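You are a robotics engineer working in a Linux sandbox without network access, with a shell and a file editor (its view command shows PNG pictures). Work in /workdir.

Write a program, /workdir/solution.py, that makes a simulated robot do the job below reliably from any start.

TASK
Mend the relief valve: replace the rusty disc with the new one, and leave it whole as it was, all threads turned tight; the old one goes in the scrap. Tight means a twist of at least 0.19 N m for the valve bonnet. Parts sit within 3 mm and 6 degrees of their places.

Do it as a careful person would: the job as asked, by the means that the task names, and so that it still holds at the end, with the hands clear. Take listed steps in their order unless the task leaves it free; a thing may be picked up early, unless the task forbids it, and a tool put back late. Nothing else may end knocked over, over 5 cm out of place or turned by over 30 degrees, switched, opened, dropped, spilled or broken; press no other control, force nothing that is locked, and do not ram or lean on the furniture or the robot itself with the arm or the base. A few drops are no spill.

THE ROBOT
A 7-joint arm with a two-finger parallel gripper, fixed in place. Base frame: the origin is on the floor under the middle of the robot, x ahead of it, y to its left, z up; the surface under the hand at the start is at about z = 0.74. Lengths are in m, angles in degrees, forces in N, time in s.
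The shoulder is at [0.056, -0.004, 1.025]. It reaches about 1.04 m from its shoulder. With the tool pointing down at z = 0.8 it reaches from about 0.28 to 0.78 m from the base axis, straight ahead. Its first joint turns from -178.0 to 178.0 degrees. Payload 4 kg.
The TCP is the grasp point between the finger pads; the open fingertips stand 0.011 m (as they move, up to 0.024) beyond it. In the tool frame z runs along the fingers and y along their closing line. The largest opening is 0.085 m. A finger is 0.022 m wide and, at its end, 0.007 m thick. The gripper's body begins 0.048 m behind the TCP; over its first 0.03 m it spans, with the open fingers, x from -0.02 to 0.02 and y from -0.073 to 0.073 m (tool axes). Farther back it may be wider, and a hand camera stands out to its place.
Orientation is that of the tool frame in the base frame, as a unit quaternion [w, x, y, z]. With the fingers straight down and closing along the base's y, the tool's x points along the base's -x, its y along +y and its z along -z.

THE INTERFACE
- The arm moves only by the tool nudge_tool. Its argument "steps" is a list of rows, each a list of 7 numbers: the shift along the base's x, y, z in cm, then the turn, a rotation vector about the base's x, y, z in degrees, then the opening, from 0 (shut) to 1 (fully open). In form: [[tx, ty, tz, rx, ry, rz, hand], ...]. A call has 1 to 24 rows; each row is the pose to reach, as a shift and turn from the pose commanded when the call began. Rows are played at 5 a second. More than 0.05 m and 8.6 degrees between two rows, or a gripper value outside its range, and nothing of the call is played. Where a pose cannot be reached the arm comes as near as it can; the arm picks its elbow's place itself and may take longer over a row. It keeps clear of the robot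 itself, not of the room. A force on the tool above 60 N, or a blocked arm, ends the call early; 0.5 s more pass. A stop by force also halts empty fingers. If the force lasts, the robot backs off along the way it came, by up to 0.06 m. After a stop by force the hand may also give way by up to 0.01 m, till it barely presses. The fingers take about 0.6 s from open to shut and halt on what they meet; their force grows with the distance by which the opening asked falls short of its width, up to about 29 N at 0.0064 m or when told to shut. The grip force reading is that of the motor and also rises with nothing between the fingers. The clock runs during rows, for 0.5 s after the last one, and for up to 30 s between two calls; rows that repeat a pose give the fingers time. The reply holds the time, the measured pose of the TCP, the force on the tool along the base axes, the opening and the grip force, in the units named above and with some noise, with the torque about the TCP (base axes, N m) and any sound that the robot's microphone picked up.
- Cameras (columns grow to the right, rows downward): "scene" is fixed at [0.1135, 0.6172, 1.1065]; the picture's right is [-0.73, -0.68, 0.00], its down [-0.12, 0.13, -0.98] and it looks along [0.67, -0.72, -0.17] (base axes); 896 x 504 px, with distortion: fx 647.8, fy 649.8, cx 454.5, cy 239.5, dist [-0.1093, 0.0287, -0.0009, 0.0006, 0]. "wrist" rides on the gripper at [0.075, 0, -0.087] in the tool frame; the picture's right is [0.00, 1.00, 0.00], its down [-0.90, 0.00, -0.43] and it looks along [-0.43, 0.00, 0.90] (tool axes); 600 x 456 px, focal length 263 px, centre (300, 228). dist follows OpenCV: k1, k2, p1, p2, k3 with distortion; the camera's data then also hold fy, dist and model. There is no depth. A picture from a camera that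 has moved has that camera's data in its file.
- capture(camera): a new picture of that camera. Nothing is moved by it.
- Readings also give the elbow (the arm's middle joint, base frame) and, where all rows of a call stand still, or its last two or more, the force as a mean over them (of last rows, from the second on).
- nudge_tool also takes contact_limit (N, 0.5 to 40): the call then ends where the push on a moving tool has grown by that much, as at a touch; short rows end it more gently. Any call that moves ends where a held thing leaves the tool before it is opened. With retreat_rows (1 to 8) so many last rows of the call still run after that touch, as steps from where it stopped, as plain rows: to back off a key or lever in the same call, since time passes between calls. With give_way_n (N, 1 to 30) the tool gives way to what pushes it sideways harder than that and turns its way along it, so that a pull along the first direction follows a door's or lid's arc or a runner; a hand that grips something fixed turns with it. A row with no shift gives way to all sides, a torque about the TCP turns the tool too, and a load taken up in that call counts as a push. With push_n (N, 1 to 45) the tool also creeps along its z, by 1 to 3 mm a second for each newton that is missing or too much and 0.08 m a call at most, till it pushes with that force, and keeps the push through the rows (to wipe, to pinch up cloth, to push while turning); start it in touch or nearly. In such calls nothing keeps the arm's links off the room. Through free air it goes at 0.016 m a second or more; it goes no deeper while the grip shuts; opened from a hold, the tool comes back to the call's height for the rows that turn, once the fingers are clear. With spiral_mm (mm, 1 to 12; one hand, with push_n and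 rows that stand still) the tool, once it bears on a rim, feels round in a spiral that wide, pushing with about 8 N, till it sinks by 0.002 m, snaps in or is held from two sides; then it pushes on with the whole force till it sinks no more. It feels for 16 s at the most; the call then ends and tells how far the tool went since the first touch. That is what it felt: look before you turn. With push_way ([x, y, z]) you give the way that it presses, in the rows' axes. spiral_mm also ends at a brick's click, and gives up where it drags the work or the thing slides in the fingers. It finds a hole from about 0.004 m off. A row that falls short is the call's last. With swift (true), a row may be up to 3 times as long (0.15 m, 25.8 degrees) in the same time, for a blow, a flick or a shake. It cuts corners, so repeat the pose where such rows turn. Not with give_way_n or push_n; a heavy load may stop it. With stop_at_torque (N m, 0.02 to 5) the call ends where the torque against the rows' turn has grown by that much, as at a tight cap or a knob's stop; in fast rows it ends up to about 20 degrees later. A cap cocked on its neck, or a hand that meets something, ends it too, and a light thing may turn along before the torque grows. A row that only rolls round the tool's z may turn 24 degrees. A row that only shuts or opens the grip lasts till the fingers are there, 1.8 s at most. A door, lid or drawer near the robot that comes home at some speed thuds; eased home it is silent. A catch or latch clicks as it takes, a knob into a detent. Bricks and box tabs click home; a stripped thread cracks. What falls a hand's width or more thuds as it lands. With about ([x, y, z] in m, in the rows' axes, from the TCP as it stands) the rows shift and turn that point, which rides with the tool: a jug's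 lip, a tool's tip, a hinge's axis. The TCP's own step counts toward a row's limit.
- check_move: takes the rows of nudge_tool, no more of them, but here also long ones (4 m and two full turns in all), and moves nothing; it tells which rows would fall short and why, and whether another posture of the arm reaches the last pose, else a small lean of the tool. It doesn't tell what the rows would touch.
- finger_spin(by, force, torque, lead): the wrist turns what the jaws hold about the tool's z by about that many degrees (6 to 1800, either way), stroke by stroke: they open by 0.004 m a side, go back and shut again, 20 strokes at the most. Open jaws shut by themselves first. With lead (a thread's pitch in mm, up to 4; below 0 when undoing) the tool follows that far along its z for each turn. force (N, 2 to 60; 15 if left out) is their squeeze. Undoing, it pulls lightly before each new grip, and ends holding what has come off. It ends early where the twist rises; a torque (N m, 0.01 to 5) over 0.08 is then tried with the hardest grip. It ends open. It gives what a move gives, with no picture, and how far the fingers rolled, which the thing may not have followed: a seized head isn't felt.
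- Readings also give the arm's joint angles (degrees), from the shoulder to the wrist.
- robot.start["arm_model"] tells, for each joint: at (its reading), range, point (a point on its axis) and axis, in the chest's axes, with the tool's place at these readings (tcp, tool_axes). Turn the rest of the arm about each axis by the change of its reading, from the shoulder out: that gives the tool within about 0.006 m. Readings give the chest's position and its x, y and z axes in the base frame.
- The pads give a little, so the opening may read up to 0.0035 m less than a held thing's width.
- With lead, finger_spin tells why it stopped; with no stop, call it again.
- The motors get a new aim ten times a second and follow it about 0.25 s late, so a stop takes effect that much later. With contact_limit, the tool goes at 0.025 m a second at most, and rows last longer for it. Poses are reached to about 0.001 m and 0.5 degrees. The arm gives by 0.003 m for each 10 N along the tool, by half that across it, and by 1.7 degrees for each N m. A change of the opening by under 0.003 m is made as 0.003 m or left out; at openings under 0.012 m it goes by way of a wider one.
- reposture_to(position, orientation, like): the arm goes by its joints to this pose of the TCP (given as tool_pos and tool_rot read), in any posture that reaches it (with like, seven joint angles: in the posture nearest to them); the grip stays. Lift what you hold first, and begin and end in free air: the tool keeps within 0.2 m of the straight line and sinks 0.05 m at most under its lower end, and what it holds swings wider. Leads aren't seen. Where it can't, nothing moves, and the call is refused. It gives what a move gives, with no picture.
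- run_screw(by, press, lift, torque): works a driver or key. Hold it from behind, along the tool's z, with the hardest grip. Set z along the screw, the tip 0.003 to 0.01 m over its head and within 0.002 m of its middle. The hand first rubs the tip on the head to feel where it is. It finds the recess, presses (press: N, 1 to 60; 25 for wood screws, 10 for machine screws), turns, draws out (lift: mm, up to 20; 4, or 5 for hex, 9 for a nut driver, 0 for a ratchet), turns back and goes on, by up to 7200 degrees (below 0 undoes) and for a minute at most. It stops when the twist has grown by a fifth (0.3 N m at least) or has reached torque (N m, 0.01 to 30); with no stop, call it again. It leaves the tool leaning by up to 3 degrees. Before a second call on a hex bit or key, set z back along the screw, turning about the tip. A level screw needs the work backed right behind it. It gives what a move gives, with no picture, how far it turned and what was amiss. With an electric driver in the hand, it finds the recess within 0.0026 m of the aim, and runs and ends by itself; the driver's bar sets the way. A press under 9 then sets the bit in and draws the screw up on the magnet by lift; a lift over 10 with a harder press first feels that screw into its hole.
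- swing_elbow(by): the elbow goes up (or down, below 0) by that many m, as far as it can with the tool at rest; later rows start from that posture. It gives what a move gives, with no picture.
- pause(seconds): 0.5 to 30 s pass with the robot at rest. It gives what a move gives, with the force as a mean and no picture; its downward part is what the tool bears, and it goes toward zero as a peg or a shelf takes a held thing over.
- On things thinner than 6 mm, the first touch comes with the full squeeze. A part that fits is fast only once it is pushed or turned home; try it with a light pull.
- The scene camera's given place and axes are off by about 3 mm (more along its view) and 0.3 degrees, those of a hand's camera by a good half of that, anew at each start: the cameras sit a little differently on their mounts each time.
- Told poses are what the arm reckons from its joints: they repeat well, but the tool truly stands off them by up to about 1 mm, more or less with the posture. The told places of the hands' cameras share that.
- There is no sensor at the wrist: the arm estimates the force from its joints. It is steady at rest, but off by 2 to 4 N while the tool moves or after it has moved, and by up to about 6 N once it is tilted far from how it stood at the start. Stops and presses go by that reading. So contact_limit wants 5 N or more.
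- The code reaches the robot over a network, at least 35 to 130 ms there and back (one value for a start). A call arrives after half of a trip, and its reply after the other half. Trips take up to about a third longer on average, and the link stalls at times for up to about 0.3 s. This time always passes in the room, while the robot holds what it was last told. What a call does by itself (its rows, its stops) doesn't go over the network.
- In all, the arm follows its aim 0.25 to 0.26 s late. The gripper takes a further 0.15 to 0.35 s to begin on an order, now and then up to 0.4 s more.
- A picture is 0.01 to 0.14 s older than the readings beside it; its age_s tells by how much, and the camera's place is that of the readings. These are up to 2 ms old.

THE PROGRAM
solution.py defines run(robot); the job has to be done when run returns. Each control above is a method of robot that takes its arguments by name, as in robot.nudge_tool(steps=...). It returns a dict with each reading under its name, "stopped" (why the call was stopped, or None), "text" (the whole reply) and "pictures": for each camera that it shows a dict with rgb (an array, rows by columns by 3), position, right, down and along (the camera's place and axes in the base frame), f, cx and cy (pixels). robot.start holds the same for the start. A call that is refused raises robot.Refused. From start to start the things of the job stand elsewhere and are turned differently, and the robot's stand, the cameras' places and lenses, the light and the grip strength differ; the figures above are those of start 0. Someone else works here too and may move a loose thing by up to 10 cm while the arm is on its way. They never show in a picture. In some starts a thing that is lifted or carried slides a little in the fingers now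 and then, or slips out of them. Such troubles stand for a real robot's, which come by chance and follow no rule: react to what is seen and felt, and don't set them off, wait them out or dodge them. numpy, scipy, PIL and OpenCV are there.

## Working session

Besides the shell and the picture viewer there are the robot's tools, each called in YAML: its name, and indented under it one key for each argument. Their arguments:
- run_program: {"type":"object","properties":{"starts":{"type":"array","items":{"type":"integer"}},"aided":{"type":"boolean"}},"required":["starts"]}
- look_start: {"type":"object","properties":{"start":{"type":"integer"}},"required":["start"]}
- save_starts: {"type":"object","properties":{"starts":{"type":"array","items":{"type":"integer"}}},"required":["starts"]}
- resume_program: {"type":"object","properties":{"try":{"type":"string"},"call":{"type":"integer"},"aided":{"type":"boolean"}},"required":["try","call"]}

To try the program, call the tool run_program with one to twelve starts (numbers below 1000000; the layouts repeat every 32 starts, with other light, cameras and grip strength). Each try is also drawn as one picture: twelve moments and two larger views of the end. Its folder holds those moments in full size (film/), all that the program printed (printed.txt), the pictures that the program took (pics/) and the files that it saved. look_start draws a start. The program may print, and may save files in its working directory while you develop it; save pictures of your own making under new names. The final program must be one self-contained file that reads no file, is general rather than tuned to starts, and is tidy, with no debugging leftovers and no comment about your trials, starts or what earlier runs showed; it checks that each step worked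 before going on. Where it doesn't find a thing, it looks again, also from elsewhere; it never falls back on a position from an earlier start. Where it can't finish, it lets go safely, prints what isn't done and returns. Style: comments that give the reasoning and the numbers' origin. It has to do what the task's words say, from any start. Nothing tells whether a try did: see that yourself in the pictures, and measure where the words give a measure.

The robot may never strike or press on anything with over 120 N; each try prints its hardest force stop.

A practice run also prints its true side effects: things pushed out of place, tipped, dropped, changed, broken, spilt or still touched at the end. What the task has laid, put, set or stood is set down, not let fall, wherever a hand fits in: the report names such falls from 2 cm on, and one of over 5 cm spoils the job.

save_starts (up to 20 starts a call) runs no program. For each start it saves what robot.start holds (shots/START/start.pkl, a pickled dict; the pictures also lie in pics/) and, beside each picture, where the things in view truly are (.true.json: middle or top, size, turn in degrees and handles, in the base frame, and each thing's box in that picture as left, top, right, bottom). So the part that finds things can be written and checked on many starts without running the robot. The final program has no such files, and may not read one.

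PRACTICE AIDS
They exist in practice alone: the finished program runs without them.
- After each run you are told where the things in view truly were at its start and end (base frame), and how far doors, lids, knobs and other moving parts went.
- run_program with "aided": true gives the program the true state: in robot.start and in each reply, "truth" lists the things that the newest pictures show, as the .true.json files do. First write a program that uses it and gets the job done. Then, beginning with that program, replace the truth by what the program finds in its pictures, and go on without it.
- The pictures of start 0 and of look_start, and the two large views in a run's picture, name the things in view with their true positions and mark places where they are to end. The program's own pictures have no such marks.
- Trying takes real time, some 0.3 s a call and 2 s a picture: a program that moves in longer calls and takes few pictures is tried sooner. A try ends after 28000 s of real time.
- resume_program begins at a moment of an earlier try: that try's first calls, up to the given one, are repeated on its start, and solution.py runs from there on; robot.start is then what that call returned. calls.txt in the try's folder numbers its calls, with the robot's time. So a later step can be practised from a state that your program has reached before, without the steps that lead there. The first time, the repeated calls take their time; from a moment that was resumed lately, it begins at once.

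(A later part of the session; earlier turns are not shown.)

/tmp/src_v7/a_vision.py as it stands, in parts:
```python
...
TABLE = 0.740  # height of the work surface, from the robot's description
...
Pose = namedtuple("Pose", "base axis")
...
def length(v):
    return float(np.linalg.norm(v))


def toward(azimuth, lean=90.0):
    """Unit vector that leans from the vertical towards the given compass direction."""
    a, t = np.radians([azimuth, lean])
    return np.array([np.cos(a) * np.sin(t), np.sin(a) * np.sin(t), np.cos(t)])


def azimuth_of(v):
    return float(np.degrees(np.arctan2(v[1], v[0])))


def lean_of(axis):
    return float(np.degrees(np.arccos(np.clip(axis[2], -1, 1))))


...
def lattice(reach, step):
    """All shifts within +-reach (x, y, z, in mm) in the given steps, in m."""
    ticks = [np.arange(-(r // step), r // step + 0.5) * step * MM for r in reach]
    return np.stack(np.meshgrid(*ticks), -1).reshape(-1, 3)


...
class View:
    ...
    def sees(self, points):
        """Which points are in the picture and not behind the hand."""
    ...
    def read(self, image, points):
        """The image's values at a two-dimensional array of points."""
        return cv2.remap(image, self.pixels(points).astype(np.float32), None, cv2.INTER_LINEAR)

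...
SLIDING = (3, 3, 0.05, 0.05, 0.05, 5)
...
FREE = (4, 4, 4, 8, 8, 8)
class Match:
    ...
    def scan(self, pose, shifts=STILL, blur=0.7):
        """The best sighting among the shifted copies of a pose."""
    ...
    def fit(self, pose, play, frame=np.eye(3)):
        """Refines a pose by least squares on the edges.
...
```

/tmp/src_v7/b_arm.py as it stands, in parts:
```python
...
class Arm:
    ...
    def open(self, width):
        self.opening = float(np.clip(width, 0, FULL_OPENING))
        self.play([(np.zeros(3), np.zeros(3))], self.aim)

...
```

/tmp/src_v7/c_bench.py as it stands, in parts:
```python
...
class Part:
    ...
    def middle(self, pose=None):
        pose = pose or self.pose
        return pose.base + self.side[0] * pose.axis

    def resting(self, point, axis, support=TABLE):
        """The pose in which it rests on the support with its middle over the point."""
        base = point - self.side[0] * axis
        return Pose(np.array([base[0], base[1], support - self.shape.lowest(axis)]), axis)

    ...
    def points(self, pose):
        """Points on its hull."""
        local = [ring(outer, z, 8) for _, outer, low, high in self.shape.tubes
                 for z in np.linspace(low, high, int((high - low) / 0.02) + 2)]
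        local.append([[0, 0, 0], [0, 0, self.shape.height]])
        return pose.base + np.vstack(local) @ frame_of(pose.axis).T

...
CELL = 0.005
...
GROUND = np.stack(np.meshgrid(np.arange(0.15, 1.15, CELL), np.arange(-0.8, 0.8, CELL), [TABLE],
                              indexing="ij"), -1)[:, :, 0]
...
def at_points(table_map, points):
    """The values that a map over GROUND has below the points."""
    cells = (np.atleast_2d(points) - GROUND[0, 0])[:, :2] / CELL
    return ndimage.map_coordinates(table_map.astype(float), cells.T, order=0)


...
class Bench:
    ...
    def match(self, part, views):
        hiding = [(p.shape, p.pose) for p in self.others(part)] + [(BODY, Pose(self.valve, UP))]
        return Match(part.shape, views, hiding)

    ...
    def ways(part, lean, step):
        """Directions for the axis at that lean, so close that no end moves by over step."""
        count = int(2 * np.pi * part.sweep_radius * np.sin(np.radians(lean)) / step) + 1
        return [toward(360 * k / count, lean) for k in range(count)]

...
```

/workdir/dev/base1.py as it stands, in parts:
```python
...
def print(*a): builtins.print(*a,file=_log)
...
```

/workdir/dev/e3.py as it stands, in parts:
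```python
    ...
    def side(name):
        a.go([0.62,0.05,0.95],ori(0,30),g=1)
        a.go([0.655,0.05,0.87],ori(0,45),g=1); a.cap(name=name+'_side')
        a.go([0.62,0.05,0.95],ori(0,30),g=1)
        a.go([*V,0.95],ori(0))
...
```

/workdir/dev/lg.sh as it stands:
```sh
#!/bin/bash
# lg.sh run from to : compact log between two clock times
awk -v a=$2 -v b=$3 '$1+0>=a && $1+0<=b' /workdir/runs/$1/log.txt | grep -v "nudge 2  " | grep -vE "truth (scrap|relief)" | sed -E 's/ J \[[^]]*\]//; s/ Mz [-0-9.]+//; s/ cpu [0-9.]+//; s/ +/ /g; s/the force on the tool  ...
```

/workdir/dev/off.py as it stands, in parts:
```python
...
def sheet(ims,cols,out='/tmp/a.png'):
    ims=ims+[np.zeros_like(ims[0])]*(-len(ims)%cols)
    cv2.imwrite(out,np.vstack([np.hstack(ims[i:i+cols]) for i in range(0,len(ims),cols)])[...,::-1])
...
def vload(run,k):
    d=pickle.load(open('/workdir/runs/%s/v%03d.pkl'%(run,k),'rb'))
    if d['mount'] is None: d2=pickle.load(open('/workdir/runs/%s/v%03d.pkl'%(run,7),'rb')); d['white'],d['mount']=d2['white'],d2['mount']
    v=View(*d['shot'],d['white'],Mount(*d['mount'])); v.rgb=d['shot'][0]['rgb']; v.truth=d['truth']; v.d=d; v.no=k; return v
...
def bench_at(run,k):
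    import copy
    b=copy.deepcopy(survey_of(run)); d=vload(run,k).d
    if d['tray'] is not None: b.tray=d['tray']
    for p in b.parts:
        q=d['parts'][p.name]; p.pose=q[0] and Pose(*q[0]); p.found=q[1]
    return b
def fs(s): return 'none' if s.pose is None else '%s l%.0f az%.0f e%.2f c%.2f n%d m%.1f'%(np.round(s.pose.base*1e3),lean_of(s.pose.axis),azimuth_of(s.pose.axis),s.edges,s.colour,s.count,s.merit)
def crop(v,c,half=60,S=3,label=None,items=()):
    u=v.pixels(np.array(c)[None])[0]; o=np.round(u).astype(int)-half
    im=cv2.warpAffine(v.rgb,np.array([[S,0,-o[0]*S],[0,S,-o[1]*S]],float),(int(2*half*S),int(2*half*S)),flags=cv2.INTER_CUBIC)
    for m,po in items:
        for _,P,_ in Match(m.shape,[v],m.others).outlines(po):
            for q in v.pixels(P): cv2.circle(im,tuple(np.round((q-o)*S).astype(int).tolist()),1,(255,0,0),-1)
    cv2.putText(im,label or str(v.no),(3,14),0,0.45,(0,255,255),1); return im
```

run_program:
  starts: [49,50,56,57,59,60,61,62]
  aided: true

```text
start 49: the program ran to its end; ended at 859 s after 605 calls; force stops 0; side effects: none; picture: runs/022_start49/film.png
truly, at the start (base frame, m): new disc middle [0.786, 0.187, 0.792], turned 16.0 degrees; valve bonnet middle [0.68, 0.25, 0.858], turned -90.0 degrees; scrap top [0.69, -0.06, 0.744], turned -90.0 degrees; scrap tray middle [0.69, -0.06, 0.755], turned -90.0 degrees
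truly, at the end (base frame, m): valve bonnet middle [0.68, 0.25, 0.858], turned -96.0 degrees; rusty disc middle [0.691, -0.06, 0.796], turned -117.0 degrees; scrap top [0.69, -0.06, 0.744], turned -90.0 degrees; relief valve leaflet middle [0.998, 0.365, 0.873], turned -92.0 degrees; scrap tray middle [0.69, -0.06, 0.755], turned -90.0 degrees
The valve has its new disc and is tight; the rusty disc is in the scrap.
t=858 views=114 524 DROP bonnet; 575 DROP bonnet; 624 DROP bonnet; 676 DROP bonnet

start 50: the program ran to its end; ended at 1231 s after 542 calls; force stops 0; side effects: none; picture: runs/022_start50/film.png
truly, at the start (base frame, m): new disc middle [0.772, 0.041, 0.792], turned -177.0 degrees; valve bonnet middle [0.68, 0.15, 0.858], turned -90.0 degrees; scrap top [0.69, -0.16, 0.744], turned -90.0 degrees; scrap tray middle [0.69, -0.16, 0.755], turned -90.0 degrees
truly, at the end (base frame, m): 
Stopped: the new disc was not found. Not done: fit the new disc; fit the spindle guide; fit the lower spring plate; fit the spring; fit the upper spring plate; fit the bonnet; tighten the bonnet.
t=1230 views=121 198 DROP spring; 280 DROP spindle guide; 388 DROP new disc; 1199 new disc was not found

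start 56: the program ran to its end; ended at 1248 s after 933 calls; force stops 0; side effects: none; picture: runs/022_start56/film.png
truly, at the start (base frame, m): new disc middle [0.723, 0.154, 0.792], turned -104.0 degrees; valve bonnet middle [0.68, 0.05, 0.858], turned -90.0 degrees; scrap top [0.69, -0.26, 0.744], turned -90.0 degrees
truly, at the end (base frame, m): valve bonnet middle [0.68, 0.05, 0.858], turned -53.0 degrees; rusty disc middle [0.686, -0.26, 0.796], turned -117.0 degrees; scrap top [0.69, -0.26, 0.744], turned -90.0 degrees; relief valve leaflet middle [0.917, 0.184, 0.873], turned -81.0 degrees; scrap tray middle [0.69, -0.26, 0.755], turned -90.0 degrees
The valve has its new disc and is tight; the rusty disc is in the scrap.
t=1248 views=174 162 DROP upper spring plate; 446 DROP new disc; 524 DROP new disc; 711 DROP spindle guide; 825 DROP lower spring plate; 868 DROP lower spring plate

start 57: the program ran to its end; ended at 1432 s after 1029 calls; force stops 0; side effects: none; picture: runs/022_start57/film.png
truly, at the start (base frame, m): new disc middle [0.629, -0.087, 0.792], turned 163.0 degrees; valve bonnet middle [0.68, 0.05, 0.858], turned -90.0 degrees; scrap top [0.69, -0.26, 0.744], turned -90.0 degrees
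truly, at the end (base frame, m): valve bonnet middle [0.68, 0.05, 0.858], turned -85.0 degrees; rusty disc middle [0.691, -0.26, 0.796], turned -2.0 degrees; scrap top [0.69, -0.26, 0.744], turned -90.0 degrees; relief valve leaflet middle [0.987, -0.078, 0.873], turned -86.0 degrees; scrap tray middle [0.69, -0.26, 0.755], turned -90.0 degrees
The valve has its new disc and is tight; the rusty disc is in the scrap.
t=1432 views=194 121 DROP bonnet; 236 DROP spring; 283 DROP spring; 346 something is in way; 353 DROP spring; 521 DROP lower spring plate; 601 DROP rusty disc; 646 rusty disc is not where it was; 708 rusty disc is not where it was; 776 rusty disc can't be gripped where it lies; 840 rusty disc is not where it was; 903 rusty disc is not where it was; 978 rusty disc can't be gripped where it lies

start 59: the program ran to its end; ended at 1134 s after 855 calls; force stops 0; side effects: none; picture: runs/022_start59/film.png
truly, at the start (base frame, m): new disc middle [0.565, 0.102, 0.792], turned -5.0 degrees; valve bonnet middle [0.68, 0.05, 0.858], turned -90.0 degrees; scrap top [0.69, -0.26, 0.744], turned -90.0 degrees
truly, at the end (base frame, m): valve bonnet middle [0.68, 0.05, 0.858], turned -71.0 degrees; rusty disc middle [0.69, -0.261, 0.796], turned -115.0 degrees; scrap top [0.69, -0.26, 0.744], turned -90.0 degrees; relief valve leaflet middle [0.958, -0.056, 0.873], turned -73.0 degrees; scrap tray middle [0.69, -0.26, 0.755], turned -90.0 degrees
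The valve has its new disc and is tight; the rusty disc is in the scrap.
t=1134 views=158 159 DROP upper spring plate; 442 DROP spindle guide; 498 DROP spindle guide; 594 DROP new disc; 714 DROP spindle guide; 847 DROP spring

start 60: the program ran to its end; ended at 836 s after 634 calls; force stops 0; side effects: none; picture: runs/022_start60/film.png
truly, at the start (base frame, m): new disc middle [0.681, 0.047, 0.792], turned 28.0 degrees; valve bonnet middle [0.68, 0.15, 0.858], turned -90.0 degrees; scrap top [0.69, -0.16, 0.744], turned -90.0 degrees; scrap tray middle [0.69, -0.16, 0.755], turned -90.0 degrees
truly, at the end (base frame, m): valve bonnet middle [0.68, 0.15, 0.858], turned -80.0 degrees; rusty disc middle [0.691, -0.161, 0.795], turned -118.0 degrees; scrap top [0.69, -0.16, 0.744], turned -90.0 degrees; relief valve leaflet middle [0.933, 0.176, 0.873], turned -97.0 degrees; scrap tray middle [0.69, -0.16, 0.755], turned -90.0 degrees
The valve has its new disc and is tight; the rusty disc is in the scrap.
t=836 views=119 127 SLIP 10;; 209 DROP spring; 282 something is in way; 322 spring is not where it was; 365 DROP lower spring plate; 440 DROP spindle guide

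start 61: the program ran to its end; ended at 907 s after 665 calls; force stops 0; side effects: none; picture: runs/022_start61/film.png
truly, at the start (base frame, m): new disc middle [0.766, 0.043, 0.792], turned -11.0 degrees; valve bonnet middle [0.68, 0.1, 0.858], turned -90.0 degrees; scrap top [0.69, -0.21, 0.744], turned -90.0 degrees
truly, at the end (base frame, m): valve bonnet middle [0.68, 0.1, 0.858], turned -70.0 degrees; rusty disc middle [0.691, -0.211, 0.796], turned -117.0 degrees; scrap top [0.69, -0.21, 0.744], turned -90.0 degrees; relief valve leaflet middle [0.957, 0.074, 0.873], turned -87.0 degrees; scrap tray middle [0.69, -0.21, 0.755], turned -90.0 degrees
The valve has its new disc and is tight; the rusty disc is in the scrap.
t=907 views=123 130 DROP bonnet; 282 DROP spindle guide; 482 DROP lower spring plate; 525 DROP lower spring plate; 611 DROP spring; 659 DROP spring

start 62: the program ran to its end; ended at 1172 s after 873 calls; force stops 0; side effects: none; picture: runs/022_start62/film.png
truly, at the start (base frame, m): new disc middle [0.533, 0.077, 0.792], turned -125.0 degrees; valve bonnet middle [0.68, 0.15, 0.858], turned -90.0 degrees; scrap top [0.69, -0.16, 0.744], turned -90.0 degrees; scrap tray middle [0.69, -0.16, 0.755], turned -90.0 degrees
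truly, at the end (base frame, m): valve bonnet middle [0.68, 0.15, 0.858], turned -90.0 degrees; rusty disc middle [0.691, -0.16, 0.796], turned -119.0 degrees; scrap top [0.69, -0.16, 0.744], turned -90.0 degrees; relief valve leaflet middle [0.888, 0.181, 0.873], turned -87.0 degrees; scrap tray middle [0.69, -0.16, 0.755], turned -90.0 degrees
The valve has its new disc and is tight; the rusty disc is in the scrap.
t=1172 views=160 186 DROP spring; 223 DROP spring; 299 DROP lower spring plate; 505 DROP lower spring plate; 610 SLIP 4; ; 686 lower spring plate is not where it was; 836 DROP lower spring plate
```

```bash
cd /workdir; cat dev/ev.sh; dev/ev.sh 022_start50 360 700 "new disc" | head -50; echo; dev/ev.sh 022_start57 590 1060 "rusty disc" | head -80
```

```text
#!/bin/bash
# ev.sh run from to [part]: only the decisions
/workdir/dev/lg.sh $1 $2 $3 ${5:-150} | grep -E "!!|DROP|> (transfer|search|pick|unwind|insert|scrap|rake|drag)|identify|plan_set|truth ${4:-NONE}|< check_hold = False" | sed -E 's/\[v[0-9]+, v([0-9]+)\] P\([^)]*\)/v\1/'
 365.2 > transfer new disc valve
 365.2 > pick new disc G(yaw 3 tilt 5 pinch [0. 0. 7.1] spare 22)
 383.4 > insert
 388.1 DROP new disc [0.7142 0.1071 0.9023]
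 388.1 !! Upset travel DROP new disc
 388.1 > recover DROP new disc
 392.0 > search new disc
 530.4 < identify new disc v67 = None
 545.3 < identify new disc v69 = None
 654.3 < identify new disc v75 = None
 663.9 truth new disc [0.878, 0.097, 0.75] 97
 692.2 < identify new disc v81 = None

 592.0 > scrap
 601.2 DROP rusty disc [ 0.6943 -0.2501 0.8844]
 601.2 !! Upset travel DROP rusty disc
 601.2 > recover DROP rusty disc
 604.7 > search rusty disc
 609.6 truth rusty disc [0.717, -0.192, 0.771] 75
 633.0 < identify rusty disc v101 = P([ 0.7092 -0.2416 0.7691] lean 96.5 az 86)
 633.0 > transfer rusty disc table
 633.0 > pick rusty disc G(yaw -94 tilt 42 pinch [-3. 0. 16.9] spare 22)
 645.6 !! Upset approach the rusty disc is not where it was
 649.4 > search rusty disc
 672.6 < identify rusty disc v106 = None
 695.2 < identify rusty disc v108 = P([ 0.7095 -0.2416 0.7705] lean 96.5 az 85)
 695.2 > transfer rusty disc table
 695.2 > pick rusty disc G(yaw -95 tilt 42 pinch [-3. 0. 16.9] spare 22)
 708.2 !! Upset approach the rusty disc is not where it was
 712.4 > search rusty disc
 736.5 < identify rusty disc v113 = None
 758.2 < identify rusty disc v115 = P([ 0.7101 -0.2413 0.7717] lean 96.5 az 85)
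 758.2 > transfer rusty disc table
 758.2 > rake rusty disc
 775.5 !! Upset transfer the rusty disc can't be gripped where it lies
 779.2 > search rusty disc
 785.0 truth rusty disc [0.7, -0.202, 0.769] 78
 801.8 < identify rusty disc v119 = None
 825.1 < identify rusty disc v121 = P([ 0.7316 -0.2428 0.7617] lean 96.5 az 134)
 825.1 > transfer rusty disc table
 825.1 > pick rusty disc G(yaw -46 tilt 0 pinch [ 0. 0. 13.5] spare 22)
 840.1 !! Upset approach the rusty disc is not where it was
 843.9 > search rusty disc
 865.6 < identify rusty disc v127 = None
 887.5 < identify rusty disc v129 = P([ 0.7309 -0.243 0.759 ] lean 96.5 az 134)
 887.5 > transfer rusty disc table
 887.5 > pick rusty disc G(yaw -46 tilt 0 pinch [ 0. 0. 13.5] spare 12)
 902.8 !! Upset approach the rusty disc is not where it was
 906.3 > search rusty disc
 930.3 < identify rusty disc v135 = None
 953.4 < identify rusty disc v137 = P([ 0.729 -0.2445 0.7554] lean 96.5 az 133)
 953.4 > transfer rusty disc table
 959.1 > rake rusty disc
 977.6 !! Upset transfer the rusty disc can't be gripped where it lies
 981.3 > search rusty disc
 987.2 truth rusty disc [0.694, -0.256, 0.754] 97
1013.9 < identify rusty disc v141 = P([ 0.6875 -0.3073 0.7594] lean 96.5 az 84)
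1013.9 > transfer rusty disc table
1013.9 > pick rusty disc G(yaw -96 tilt 45 pinch [-3.5 0. 16.5] spare 22)
1034.9 truth rusty disc [0.694, -0.256, 0.753] 97
1038.7 truth rusty disc [0.694, -0.256, 0.789] 97
1038.7 < plan_set_aside = H([ 0.5346 -0.2038 0.7772] -112 -51.6)
1045.8 truth rusty disc [0.54, -0.19, 0.832] 0
1053.8 truth rusty disc [0.54, -0.191, 0.792] 0
1053.8 > transfer rusty disc tray
1053.8 > pick rusty disc G(yaw -22 tilt 0 pinch [0. 0. 6.2] spare 22)
```

View /workdir/runs/022_start50/film.png

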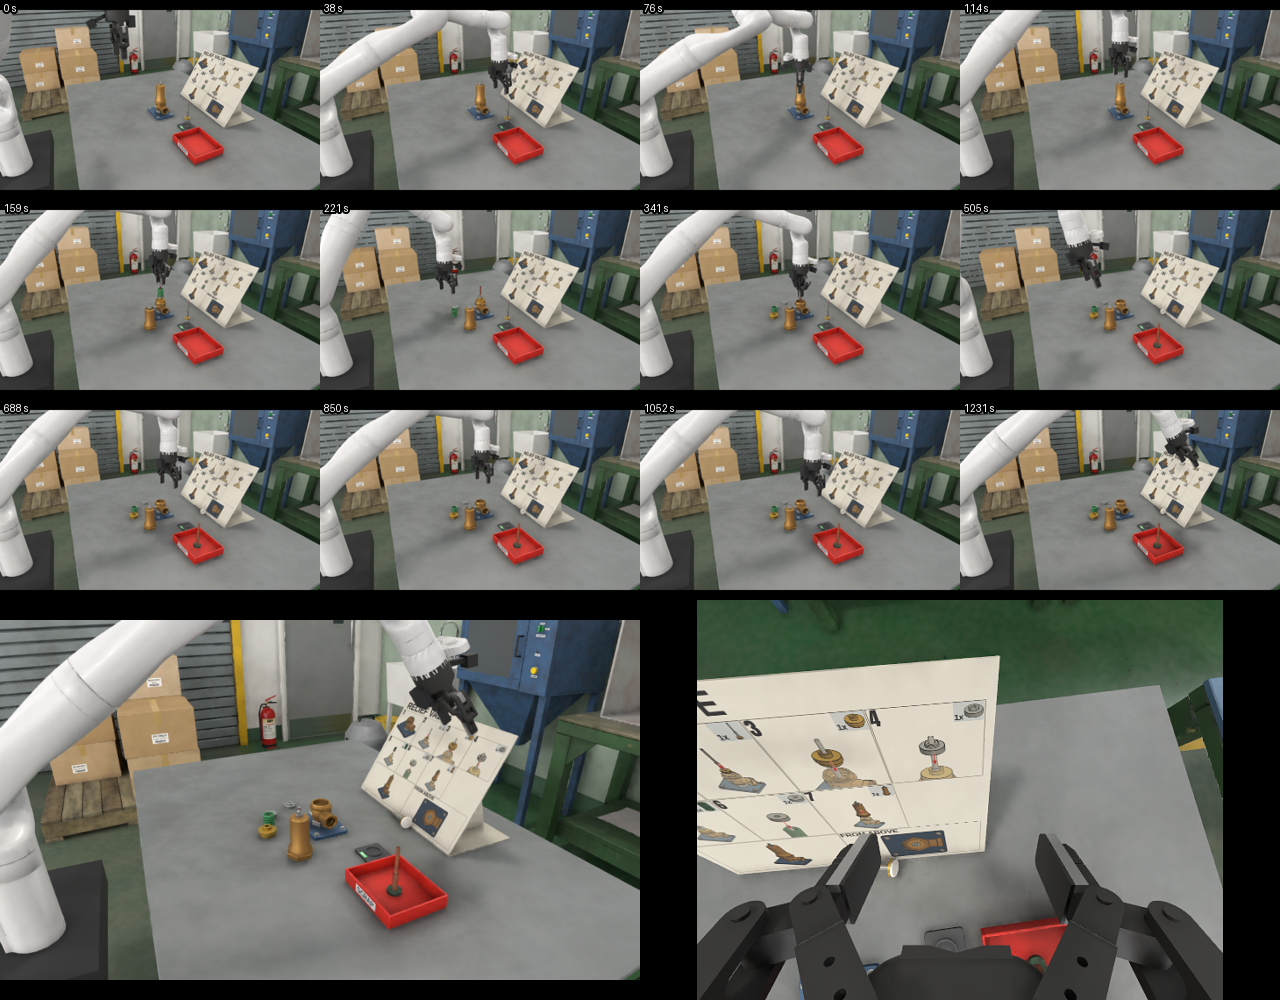

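```bash
cd /workdir && dev/lg.sh 022_start50 392 1230 150 | grep -E "look_at \[|candidate|identify|truth new" | sed -E 's/\[v[0-9]+, v([0-9]+)\] P\([^)]*\)/v\1/' | head -60; cat > /tmp/t36.py <<'E'
exec(open('/workdir/dev/off.py').read())
ims=[]
run='022_start50'; c=np.array([0.878,0.097,0.75])
for k in range(58,122):
    v=vload(run,k)
    if v.sees(c[None])[0] and len(ims)<12: ims.append(crop(v,c,60,3)); print(k,v.tcp,length(v.eye-c))
sheet(ims,4)
E
python3 /tmp/t36.py
```

```text
 394.3 > look_at [0.7146 0.1071 0.74 ] 0.2700 0.0700
 399.9 no more candidates
 399.9 > look_at [0.7146 0.1071 0.74 ] 0.1700 0.0700
 435.9 no more candidates
 435.9 > look_at [0.6795 0.1494 0.74 ] 0.2200 0.0700
 472.6 no more candidates
 472.6 > look_at [0.55 0.05 0.74] 0.2700 0.0700
 510.1 candidate S(P([0.7238 0.2122 0.7704] lean 92.8 az -178) e0.33 c0.93 n113 m1.3)
 510.1 > look_at [0.6939 0.2114 0.7689] 0.1100 0.0500
 530.4 < identify new disc v67 = None
 530.4 candidate S(P([0.5904 0.0703 0.7548] lean 96.4 az 9) e0.28 c0.66 n106 m0.6)
 530.4 > look_at [0.6199 0.0749 0.7514] 0.1100 0.0500
 545.3 < identify new disc v69 = None
 545.3 no more candidates
 545.3 > look_at [0.75 0.3 0.74] 0.2700 0.0700
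 582.2 no more candidates
 582.2 > look_at [0.45 0.45 0.74] 0.2700 0.0700
 618.5 candidate S(P([0.6935 0.0868 0.7695] lean 48.3 az 123) e0.38 c0.52 n31 m0.5)
 618.5 > look_at [0.6812 0.1055 0.7895] 0.1100 0.0500
 654.3 < identify new disc v75 = None
 654.3 no more candidates
 654.3 > look_at [ 0.45 -0.35 0.74] 0.2700 0.0700
 663.9 truth new disc [0.878, 0.097, 0.75] 97
 666.9 no more candidates
 666.9 > look_at [ 0.75 -0.2 0.74] 0.2700 0.0700
 682.9 candidate S(P([0.6856 0.1554 0.7892] lean 43.6 az -108) e0.36 c0.56 n34 m0.5)
 682.9 > look_at [0.6792 0.1358 0.8109] 0.1100 0.0500
 692.2 < identify new disc v81 = None
 692.2 candidate S(P([0.6028 0.0538 0.7545] lean 95.5 az 18) e0.31 c0.81 n57 m0.7)
 692.2 > look_at [0.6312 0.0629 0.7516] 0.1100 0.0500
 712.6 < identify new disc v83 = None
 712.6 no more candidates
 712.6 > look_at [0.8 0.05 0.74] 0.2700 0.0700
 745.5 candidate S(P([0.9333 0.342 0.7554] lean 96.5 az -8) e0.12 c0.39 n46 m-0.2)
 745.5 > look_at [0.9629 0.3379 0.752 ] 0.1100 0.0500
 760.0 < identify new disc v87 = None
 760.0 candidate S(P([ 0.9765 -0.1302 0.7554] lean 96.5 az 164) e0.22 c0.56 n163 m0.1)
 760.0 > look_at [ 0.9478 -0.1222 0.752 ] 0.1100 0.0500
 775.6 < identify new disc v89 = None
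 775.6 no more candidates
 775.6 > look_at [0.7146 0.1071 0.74 ] 0.2700 0.0700
 813.5 no more candidates
 813.5 > look_at [0.7146 0.1071 0.74 ] 0.1700 0.0700
 850.3 no more candidates
 850.3 > look_at [0.6795 0.1494 0.74 ] 0.2200 0.0700
 887.7 no more candidates
 887.7 > look_at [0.55 0.05 0.74] 0.2700 0.0700
 924.5 candidate S(P([0.6001 0.0719 0.7638] lean 96.2 az 6) e0.32 c0.47 n121 m0.6)
 924.5 > look_at [0.6297 0.0752 0.7605] 0.1100 0.0500
 944.1 < identify new disc v99 = None
 944.1 no more candidates
 944.1 > look_at [0.75 0.3 0.74] 0.2700 0.0700
 981.0 no more candidates
 981.0 > look_at [0.45 0.45 0.74] 0.2700 0.0700
1017.3 candidate S(P([0.6954 0.0838 0.7663] lean 48.4 az 123) e0.36 c0.54 n34 m0.5)
1017.3 > look_at [0.683 0.1025 0.7862] 0.1100 0.0500
1055.8 < identify new disc v105 = None
1055.8 no more candidates
1055.8 > look_at [ 0.45 -0.35 0.74] 0.2700 0.0700
1070.2 no more candidates
58 [0.66 0.03 1.  ] 0.4020503812847185
59 [0.63 0.17 1.  ] 0.41429573007268555
70 [0.71 0.21 1.  ] 0.3989331964124478
71 [0.66 0.34 1.  ] 0.47446184037389294
79 [ 0.7  -0.11  1.  ] 0.4415693428055263
84 [ 0.73 -0.02  1.  ] 0.3888057900557712
85 [0.73 0.12 1.  ] 0.3728663640722426
86 [0.91 0.26 1.03] 0.42651383185558805
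90 [0.66 0.03 1.  ] 0.40256922366570064
91 [0.63 0.17 1.  ] 0.41455829393516175
100 [0.71 0.21 1.  ] 0.3992176499547306
101 [0.66 0.34 1.  ] 0.47486121527889635
```

View /tmp/a.png

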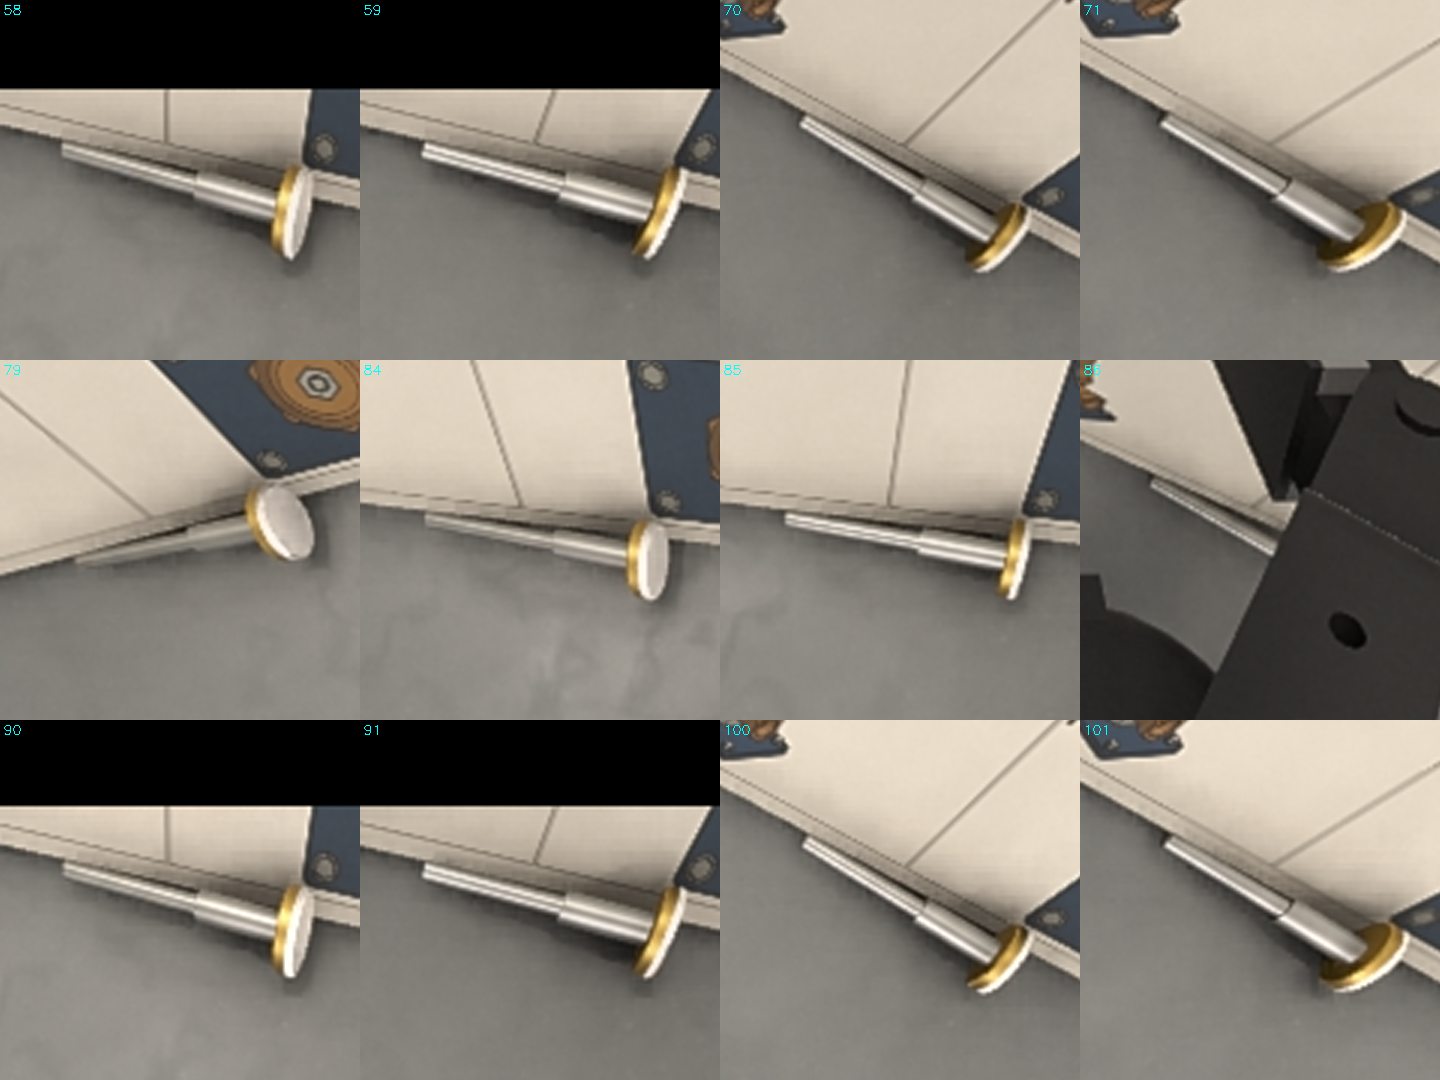

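```bash
cd /workdir && cat /tmp/t25.py | head -40; cat > /tmp/t37.py <<'E'
exec(open('/workdir/dev/off.py').read())
run='022_start50'; c=np.array([0.878,0.097,0.75])
vs=[vload(run,k) for k in (58,59)]; b=bench_at(run,58); p=b.new; m=b.match(p,vs)
r=max((m.scan(p.resting(c-0.021*a,a),lattice((6,6,0),1)) for a in b.ways(p,96.5,0.003)),key=lambda s:s.merit); s=m.fit(r.pose,SLIDING)
print(fs(s),'table',at_points(b.table,p.middle(s.pose)),at_points(b.table,s.pose.base),'room',at_points(b.room,p.middle(s.pose)))
im=np.zeros(b.table.shape+(3,),np.uint8); im[b.table]=(90,90,90); im[b.room>0]=(160,160,160)
S=5; im=cv2.resize(im,None,fx=S,fy=S,interpolation=cv2.INTER_NEAREST)
def px(q): return (int((q[1]-GROUND[0,0,1])/CELL*S+2),int((q[0]-GROUND[0,0,0])/CELL*S+2))
for x,y,rr,t in b.fixed: cv2.circle(im,px((x,y)),int(rr/CELL*S),(255,int(min(255,(t-TABLE)*900)),0),1)
for q in p.points(s.pose): cv2.circle(im,px(q),1,(0,255,255),-1)
cv2.imwrite('/tmp/a.png',im[::-1,::-1,::-1][:800,250:1300])
F=np.array(b.fixed); print(F[np.linalg.norm(F[:,:2]-c[:2],axis=1)<0.05]*1e3)
E
python3 /tmp/t37.py
```

```text
exec(open('/workdir/dev/off.py').read())
def plan(run,k,name,base,lean,az):
    b=bench_at(run,k); p=[p for p in b.parts if p.name==name][0]; p.pose=Pose(np.array(base),toward(az,lean))
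    j=Job.__new__(Job); j.bench=b; j.pushed=[]; j.misses=[]; j.can_visit=lambda h: True
    for _ in range(3):
        t0=time.process_time()
        try: hand,stroke,push=j.plan_rake(p); print(run,name,np.round(hand.tcp,3),'yaw %.0f tilt %.0f'%hand[1:],'stroke',np.round(stroke*1e3),'point',np.round(push[0]*1e3),'%.1fs'%(time.process_time()-t0)); j.pushed.append(push)
        except Upset as e: print(run,e,'%.1fs'%(time.process_time()-t0)); break
np.set_printoptions(precision=3)
plan('020_start48',103,'new disc',[0.7579,-0.113,0.7554],96.5,-179)
plan('019_start35',67,'rusty disc',[0.6098,-0.2857,0.7554],96.5,-82)
for run in sys.argv[1:]:
    txt=open('runs/%s/log.txt'%run).read()
    for m in list(re.finditer(r'< identify ([a-z ]*?) \[v(\d+), v(\d+)\] P\([^)]*\) = P\(\[([^\]]*)\] lean ([\d.]+) az ([-\d]+)\) cpu.*\n.*> transfer.*\n.*> rake',txt))[:4]:
        plan(run,int(m.group(3)),m.group(1),list(map(float,m.group(4).split())),float(m.group(5)),float(m.group(6)))
[871.  45. 755.] l97 az82 e0.46 c0.82 n160 m2.7 table [0.] [1.] room [0.]
[[890.    60.    14.   835.73]
 [890.    80.    14.   818.09]
 [890.   100.    14.   804.52]
 [890.   120.    14.   795.33]
 [890.   140.    14.   790.74]
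 [910.    60.    14.   882.05]
 [910.    80.    14.   865.78]
 [910.   100.    14.   853.31]
 [910.   120.    14.   844.89]]
```

View /tmp/a.png

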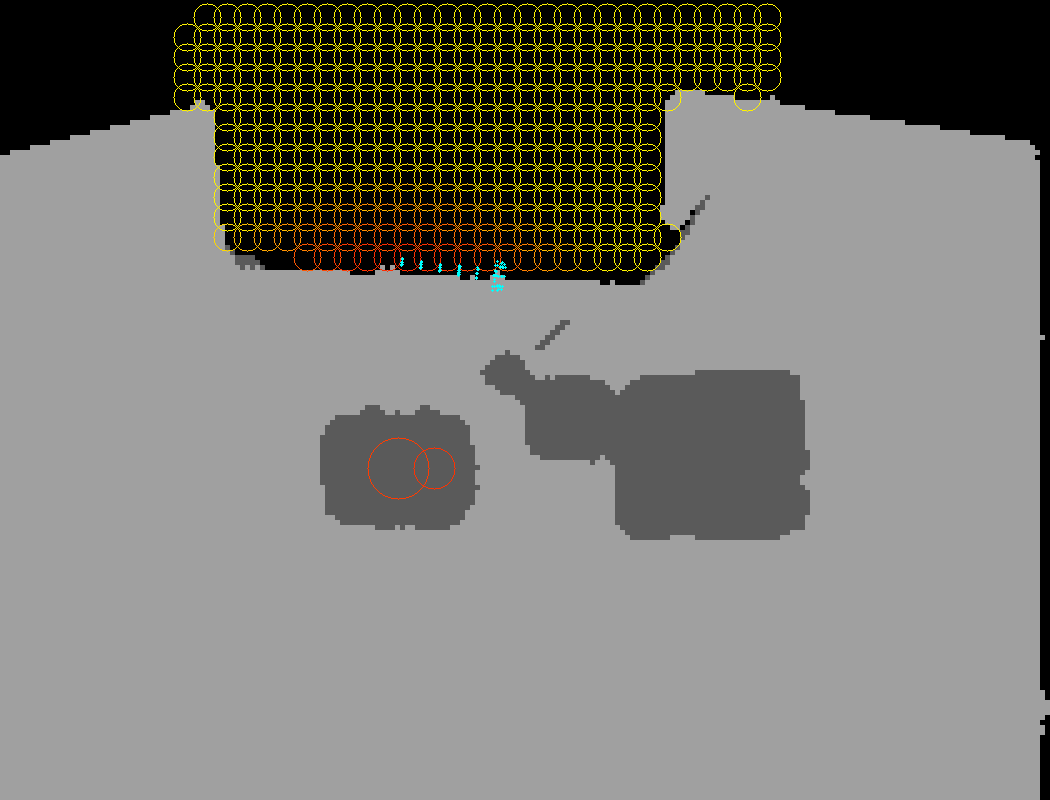

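```bash
cd /workdir && dev/lg.sh 022_start57 600 960 190 | grep -E "candidate|identify|fit" | head -30; cat > /tmp/t38.py <<'E'
exec(open('/workdir/dev/off.py').read())
run='022_start57'; ims=[]
for ks,po in (((100,101),Pose(np.array([0.7092,-0.2416,0.7691]),toward(86,96.5))),((120,121),Pose(np.array([0.7316,-0.2428,0.7617]),toward(134,96.5)))):
    vs=[vload(run,k) for k in ks]; b=bench_at(run,ks[0]); p=b.rusty; m=b.match(p,vs); print('old',fs(m.scan(po)))
    t0=time.process_time()
    rough=[m.scan(Pose(p.middle(po)-p.side[0]*a,a),lattice((8,8,16),2),1.5) for a in (toward(azimuth_of(po.axis),lean_of(po.axis)+d) for d in range(-40,41,5))]
    r=max(rough,key=lambda s:s.merit); s=m.fit(m.fit(r.pose,FREE).pose,FREE); print(fs(r),'|',fs(s),time.process_time()-t0)
    for v in vs: ims.append(crop(v,p.middle(po),110,2,items=[(m,po)]))
    for v in vs: ims.append(crop(v,p.middle(po),110,2,items=[(m,s.pose)]))
sheet(ims,4)
E
python3 /tmp/t38.py
```

```text
 612.3 candidate S(P([ 0.704 -0.2419 0.773 ] lean 104.2 az 74) e0.44 c0.63 n179 m2.0)
 633.0 fit [v100, v101] S(P([ 0.7092 -0.2416 0.7691] lean 96.5 az 86) e0.42 c0.76 n287 m2.9) moved [-0.6 0. 0. ]
 633.0 < identify rusty disc [v100, v101] P([ 0.704 -0.2419 0.773 ] lean 104.2 az 74) = P([ 0.7092 -0.2416 0.7691] lean 96.5 az 86)
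 645.6 fit [v102] S(P([ 0.7102 -0.2439 0.7691] lean 96.5 az 85) e0.18 c0.61 n170 m-0.1) moved [-0.8 -0.6 -0. ]
 658.9 candidate S(P([0.9509 0.1666 0.7554] lean 96.5 az -149) e0.27 c0.31 n58 m0.2)
 672.6 < identify rusty disc [v105, v106] P([0.9509 0.1666 0.7554] lean 96.5 az -149) = None
 672.6 candidate S(P([ 0.7043 -0.2429 0.7669] lean 94.5 az 75) e0.51 c0.68 n191 m2.9)
 695.2 fit [v107, v108] S(P([ 0.7095 -0.2416 0.7705] lean 96.5 az 85) e0.44 c0.72 n291 m3.0) moved [-0. -0.1 0. ]
 695.2 < identify rusty disc [v107, v108] P([ 0.7043 -0.2429 0.7669] lean 94.5 az 75) = P([ 0.7095 -0.2416 0.7705] lean 96.5 az 85)
 708.2 fit [v109] S(P([ 0.7104 -0.2422 0.7705] lean 96.5 az 85) e0.17 c0.71 n171 m-0.3) moved [-0.3 -0. -0. ]
 721.9 candidate S(P([0.9713 0.1659 0.7554] lean 96.5 az -157) e0.24 c0.35 n50 m0.1)
 736.5 < identify rusty disc [v112, v113] P([0.9713 0.1659 0.7554] lean 96.5 az -157) = None
 736.5 candidate S(P([ 0.704 -0.2428 0.7668] lean 96.5 az 75) e0.47 c0.67 n189 m2.5)
 758.2 fit [v114, v115] S(P([ 0.7101 -0.2413 0.7717] lean 96.5 az 85) e0.45 c0.71 n291 m3.0) moved [-0. 0. 0.]
 758.2 < identify rusty disc [v114, v115] P([ 0.704 -0.2428 0.7668] lean 96.5 az 75) = P([ 0.7101 -0.2413 0.7717] lean 96.5 az 85)
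 787.6 candidate S(P([0.9556 0.1518 0.7554] lean 96.5 az 55) e0.21 c0.99 n15 m0.0)
 801.8 < identify rusty disc [v118, v119] P([0.9556 0.1518 0.7554] lean 96.5 az 55) = None
 801.8 candidate S(P([ 0.7304 -0.2443 0.7636] lean 92.0 az 125) e0.40 c0.78 n198 m2.2)
 825.1 fit [v120, v121] S(P([ 0.7316 -0.2428 0.7617] lean 96.5 az 134) e0.35 c0.67 n258 m1.6) moved [-0. -0.1 -0. ]
 825.1 < identify rusty disc [v120, v121] P([ 0.7304 -0.2443 0.7636] lean 92.0 az 125) = P([ 0.7316 -0.2428 0.7617] lean 96.5 az 134)
 836.1 fit [v122] S(P([ 0.7344 -0.245 0.7617] lean 96.5 az 134) e0.27 c0.56 n164 m0.5) moved [ 0.4 -0.4 -0. ]
 840.1 fit [v123] S(P([ 0.732 -0.2434 0.7617] lean 96.5 az 133) e0.19 c0.57 n181 m-0.1) moved [ 0. -0.2 0. ]
 852.4 candidate S(P([0.9113 0.1338 0.74 ] lean 0.0 az 0) e0.13 c0.73 n41 m-0.3)
 865.6 < identify rusty disc [v126, v127] P([0.9113 0.1338 0.74 ] lean 0.0 az 0) = None
 865.6 candidate S(P([ 0.7318 -0.2438 0.7632] lean 100.0 az 131) e0.36 c0.76 n189 m1.7)
 887.5 fit [v128, v129] S(P([ 0.7309 -0.243 0.759 ] lean 96.5 az 134) e0.35 c0.70 n257 m1.7) moved [ 0.1 -0.2 -0. ]
 887.5 < identify rusty disc [v128, v129] P([ 0.7318 -0.2438 0.7632] lean 100.0 az 131) = P([ 0.7309 -0.243 0.759 ] lean 96.5 az 134)
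 898.5 fit [v130] S(P([ 0.7344 -0.2445 0.759 ] lean 96.5 az 134) e0.28 c0.53 n165 m0.6) moved [ 0.5 -0.3 -0. ]
 902.8 fit [v131] S(P([ 0.734 -0.244 0.759] lean 96.5 az 134) e0.20 c0.48 n182 m0.0) moved [ 0.2 -0.2 -0. ]
 916.4 candidate S(P([0.9356 0.1393 0.7554] lean 96.5 az 55) e0.17 c0.98 n25 m-0.1)
old [ 709. -242.  769.] l96 az86 e0.39 c0.75 n285 m2.5
[ 705. -244.  759.] l96 az86 e0.48 c0.79 n285 m3.8 | [ 706. -244.  763.] l97 az86 e0.41 c0.72 n283 m2.6 0.6050732440000002
old [ 732. -243.  762.] l96 az134 e0.36 c0.67 n260 m1.7
[ 730. -243.  753.] l92 az134 e0.49 c0.71 n262 m3.4 | [ 730. -244.  757.] l93 az133 e0.39 c0.70 n259 m2.2 0.5784373399999998
```

View /tmp/a.png

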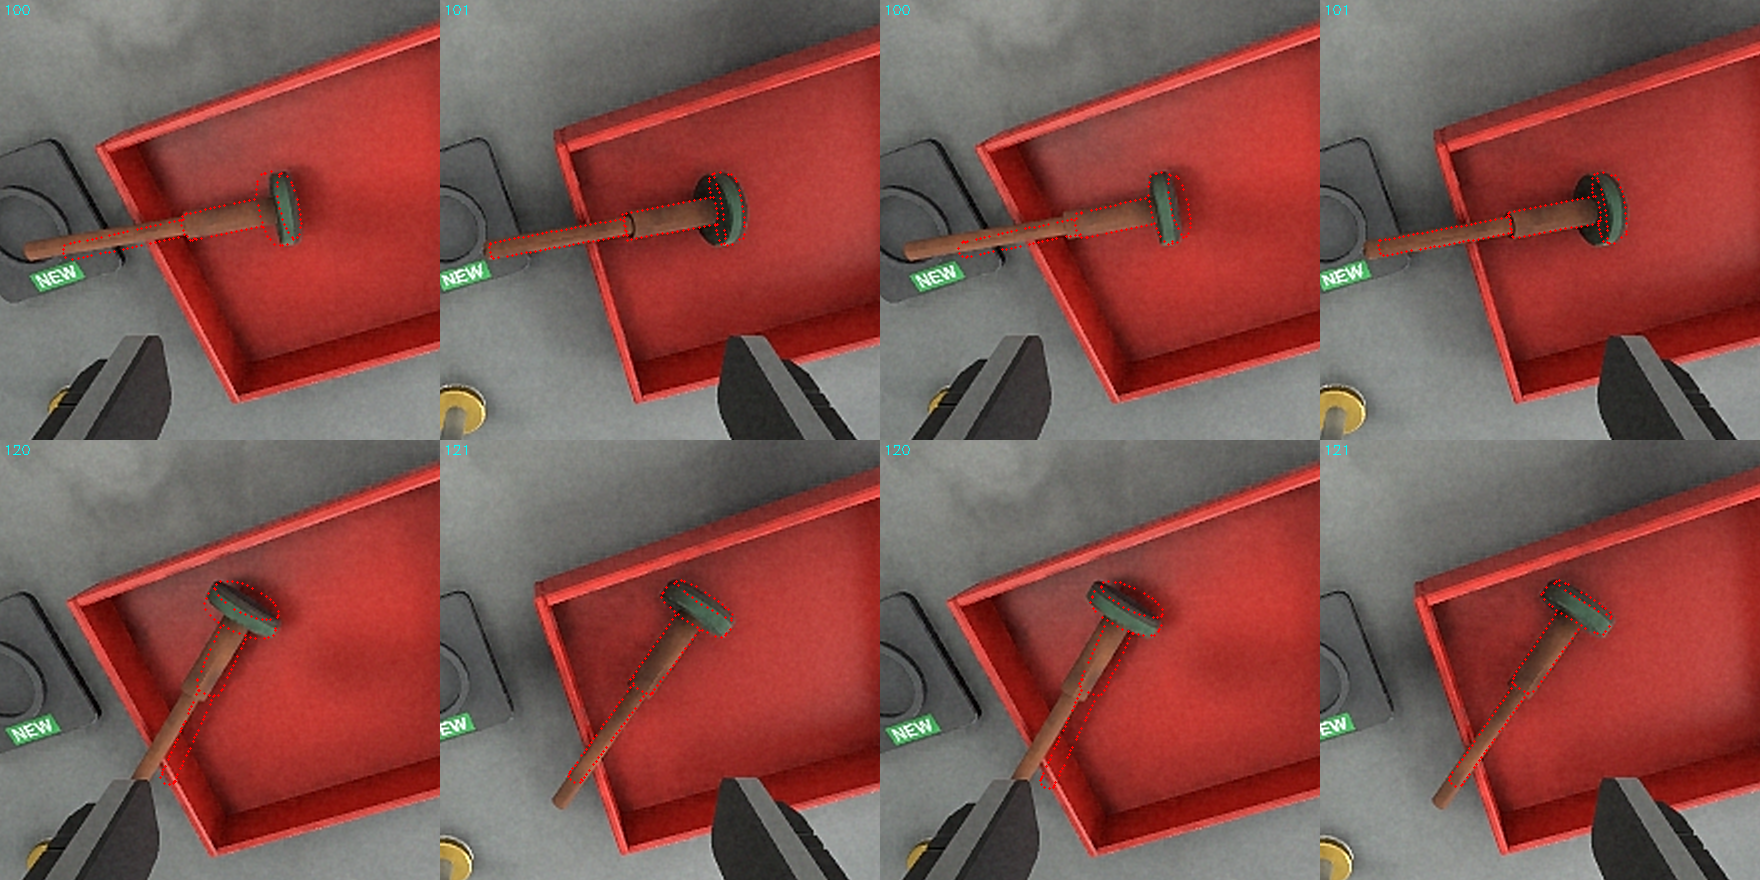

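```bash
cd /workdir && cat > /tmp/t38.py <<'E'
exec(open('/workdir/dev/off.py').read())
run='022_start57'; ims=[]
for ks,po in (((100,101),Pose(np.array([0.7092,-0.2416,0.7691]),toward(86,96.5))),((120,121),Pose(np.array([0.7316,-0.2428,0.7617]),toward(134,96.5)))):
    vs=[vload(run,k) for k in ks]; b=bench_at(run,ks[0]); p=b.rusty; m=b.match(p,vs); print('old',fs(m.scan(po)))
    t0=time.process_time()
    axes=[toward(azimuth_of(po.axis)+e,lean_of(po.axis)+d) for d in range(-30,31,6) for e in range(-12,13,3)]
    rough=[m.scan(Pose(p.middle(po)-p.side[0]*a,a),lattice((6,6,12),2),1.5) for a in axes]
    for r in sorted(rough,key=lambda s:-s.merit)[:3]:
        s=m.fit(m.fit(r.pose,FREE).pose,FREE); print(fs(r),'|',fs(s),time.process_time()-t0)
    for v in vs: ims.append(crop(v,p.middle(po),110,2,items=[(m,s.pose)]))
sheet(ims,4)
E
python3 /tmp/t38.py
```

```text
old [ 709. -242.  769.] l96 az86 e0.39 c0.75 n285 m2.5
[ 705. -241.  760.] l78 az77 e0.69 c0.80 n321 m7.0 | [ 705. -241.  759.] l75 az76 e0.67 c0.77 n308 m6.3 1.6868589589999998
[ 704. -241.  757.] l84 az80 e0.62 c0.83 n304 m6.2 | [ 705. -242.  759.] l79 az78 e0.62 c0.78 n318 m5.8 1.739089977
[ 707. -240.  759.] l72 az77 e0.61 c0.78 n315 m5.7 | [ 705. -241.  759.] l75 az76 e0.67 c0.77 n309 m6.3 1.7905339370000002
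old [ 732. -243.  762.] l96 az134 e0.36 c0.67 n260 m1.7
[ 731. -243.  763.] l84 az128 e0.59 c0.68 n279 m4.4 | [ 731. -243.  760.] l79 az127 e0.60 c0.67 n274 m4.4 1.5255131459999998
[ 729. -243.  756.] l78 az128 e0.55 c0.76 n275 m4.4 | [ 731. -243.  760.] l79 az127 e0.60 c0.67 n274 m4.4 1.5713790640000003
[ 730. -242.  757.] l84 az131 e0.53 c0.76 n289 m4.3 | [ 731. -241.  762.] l87 az131 e0.43 c0.76 n280 m3.0 1.6176088120000003
```

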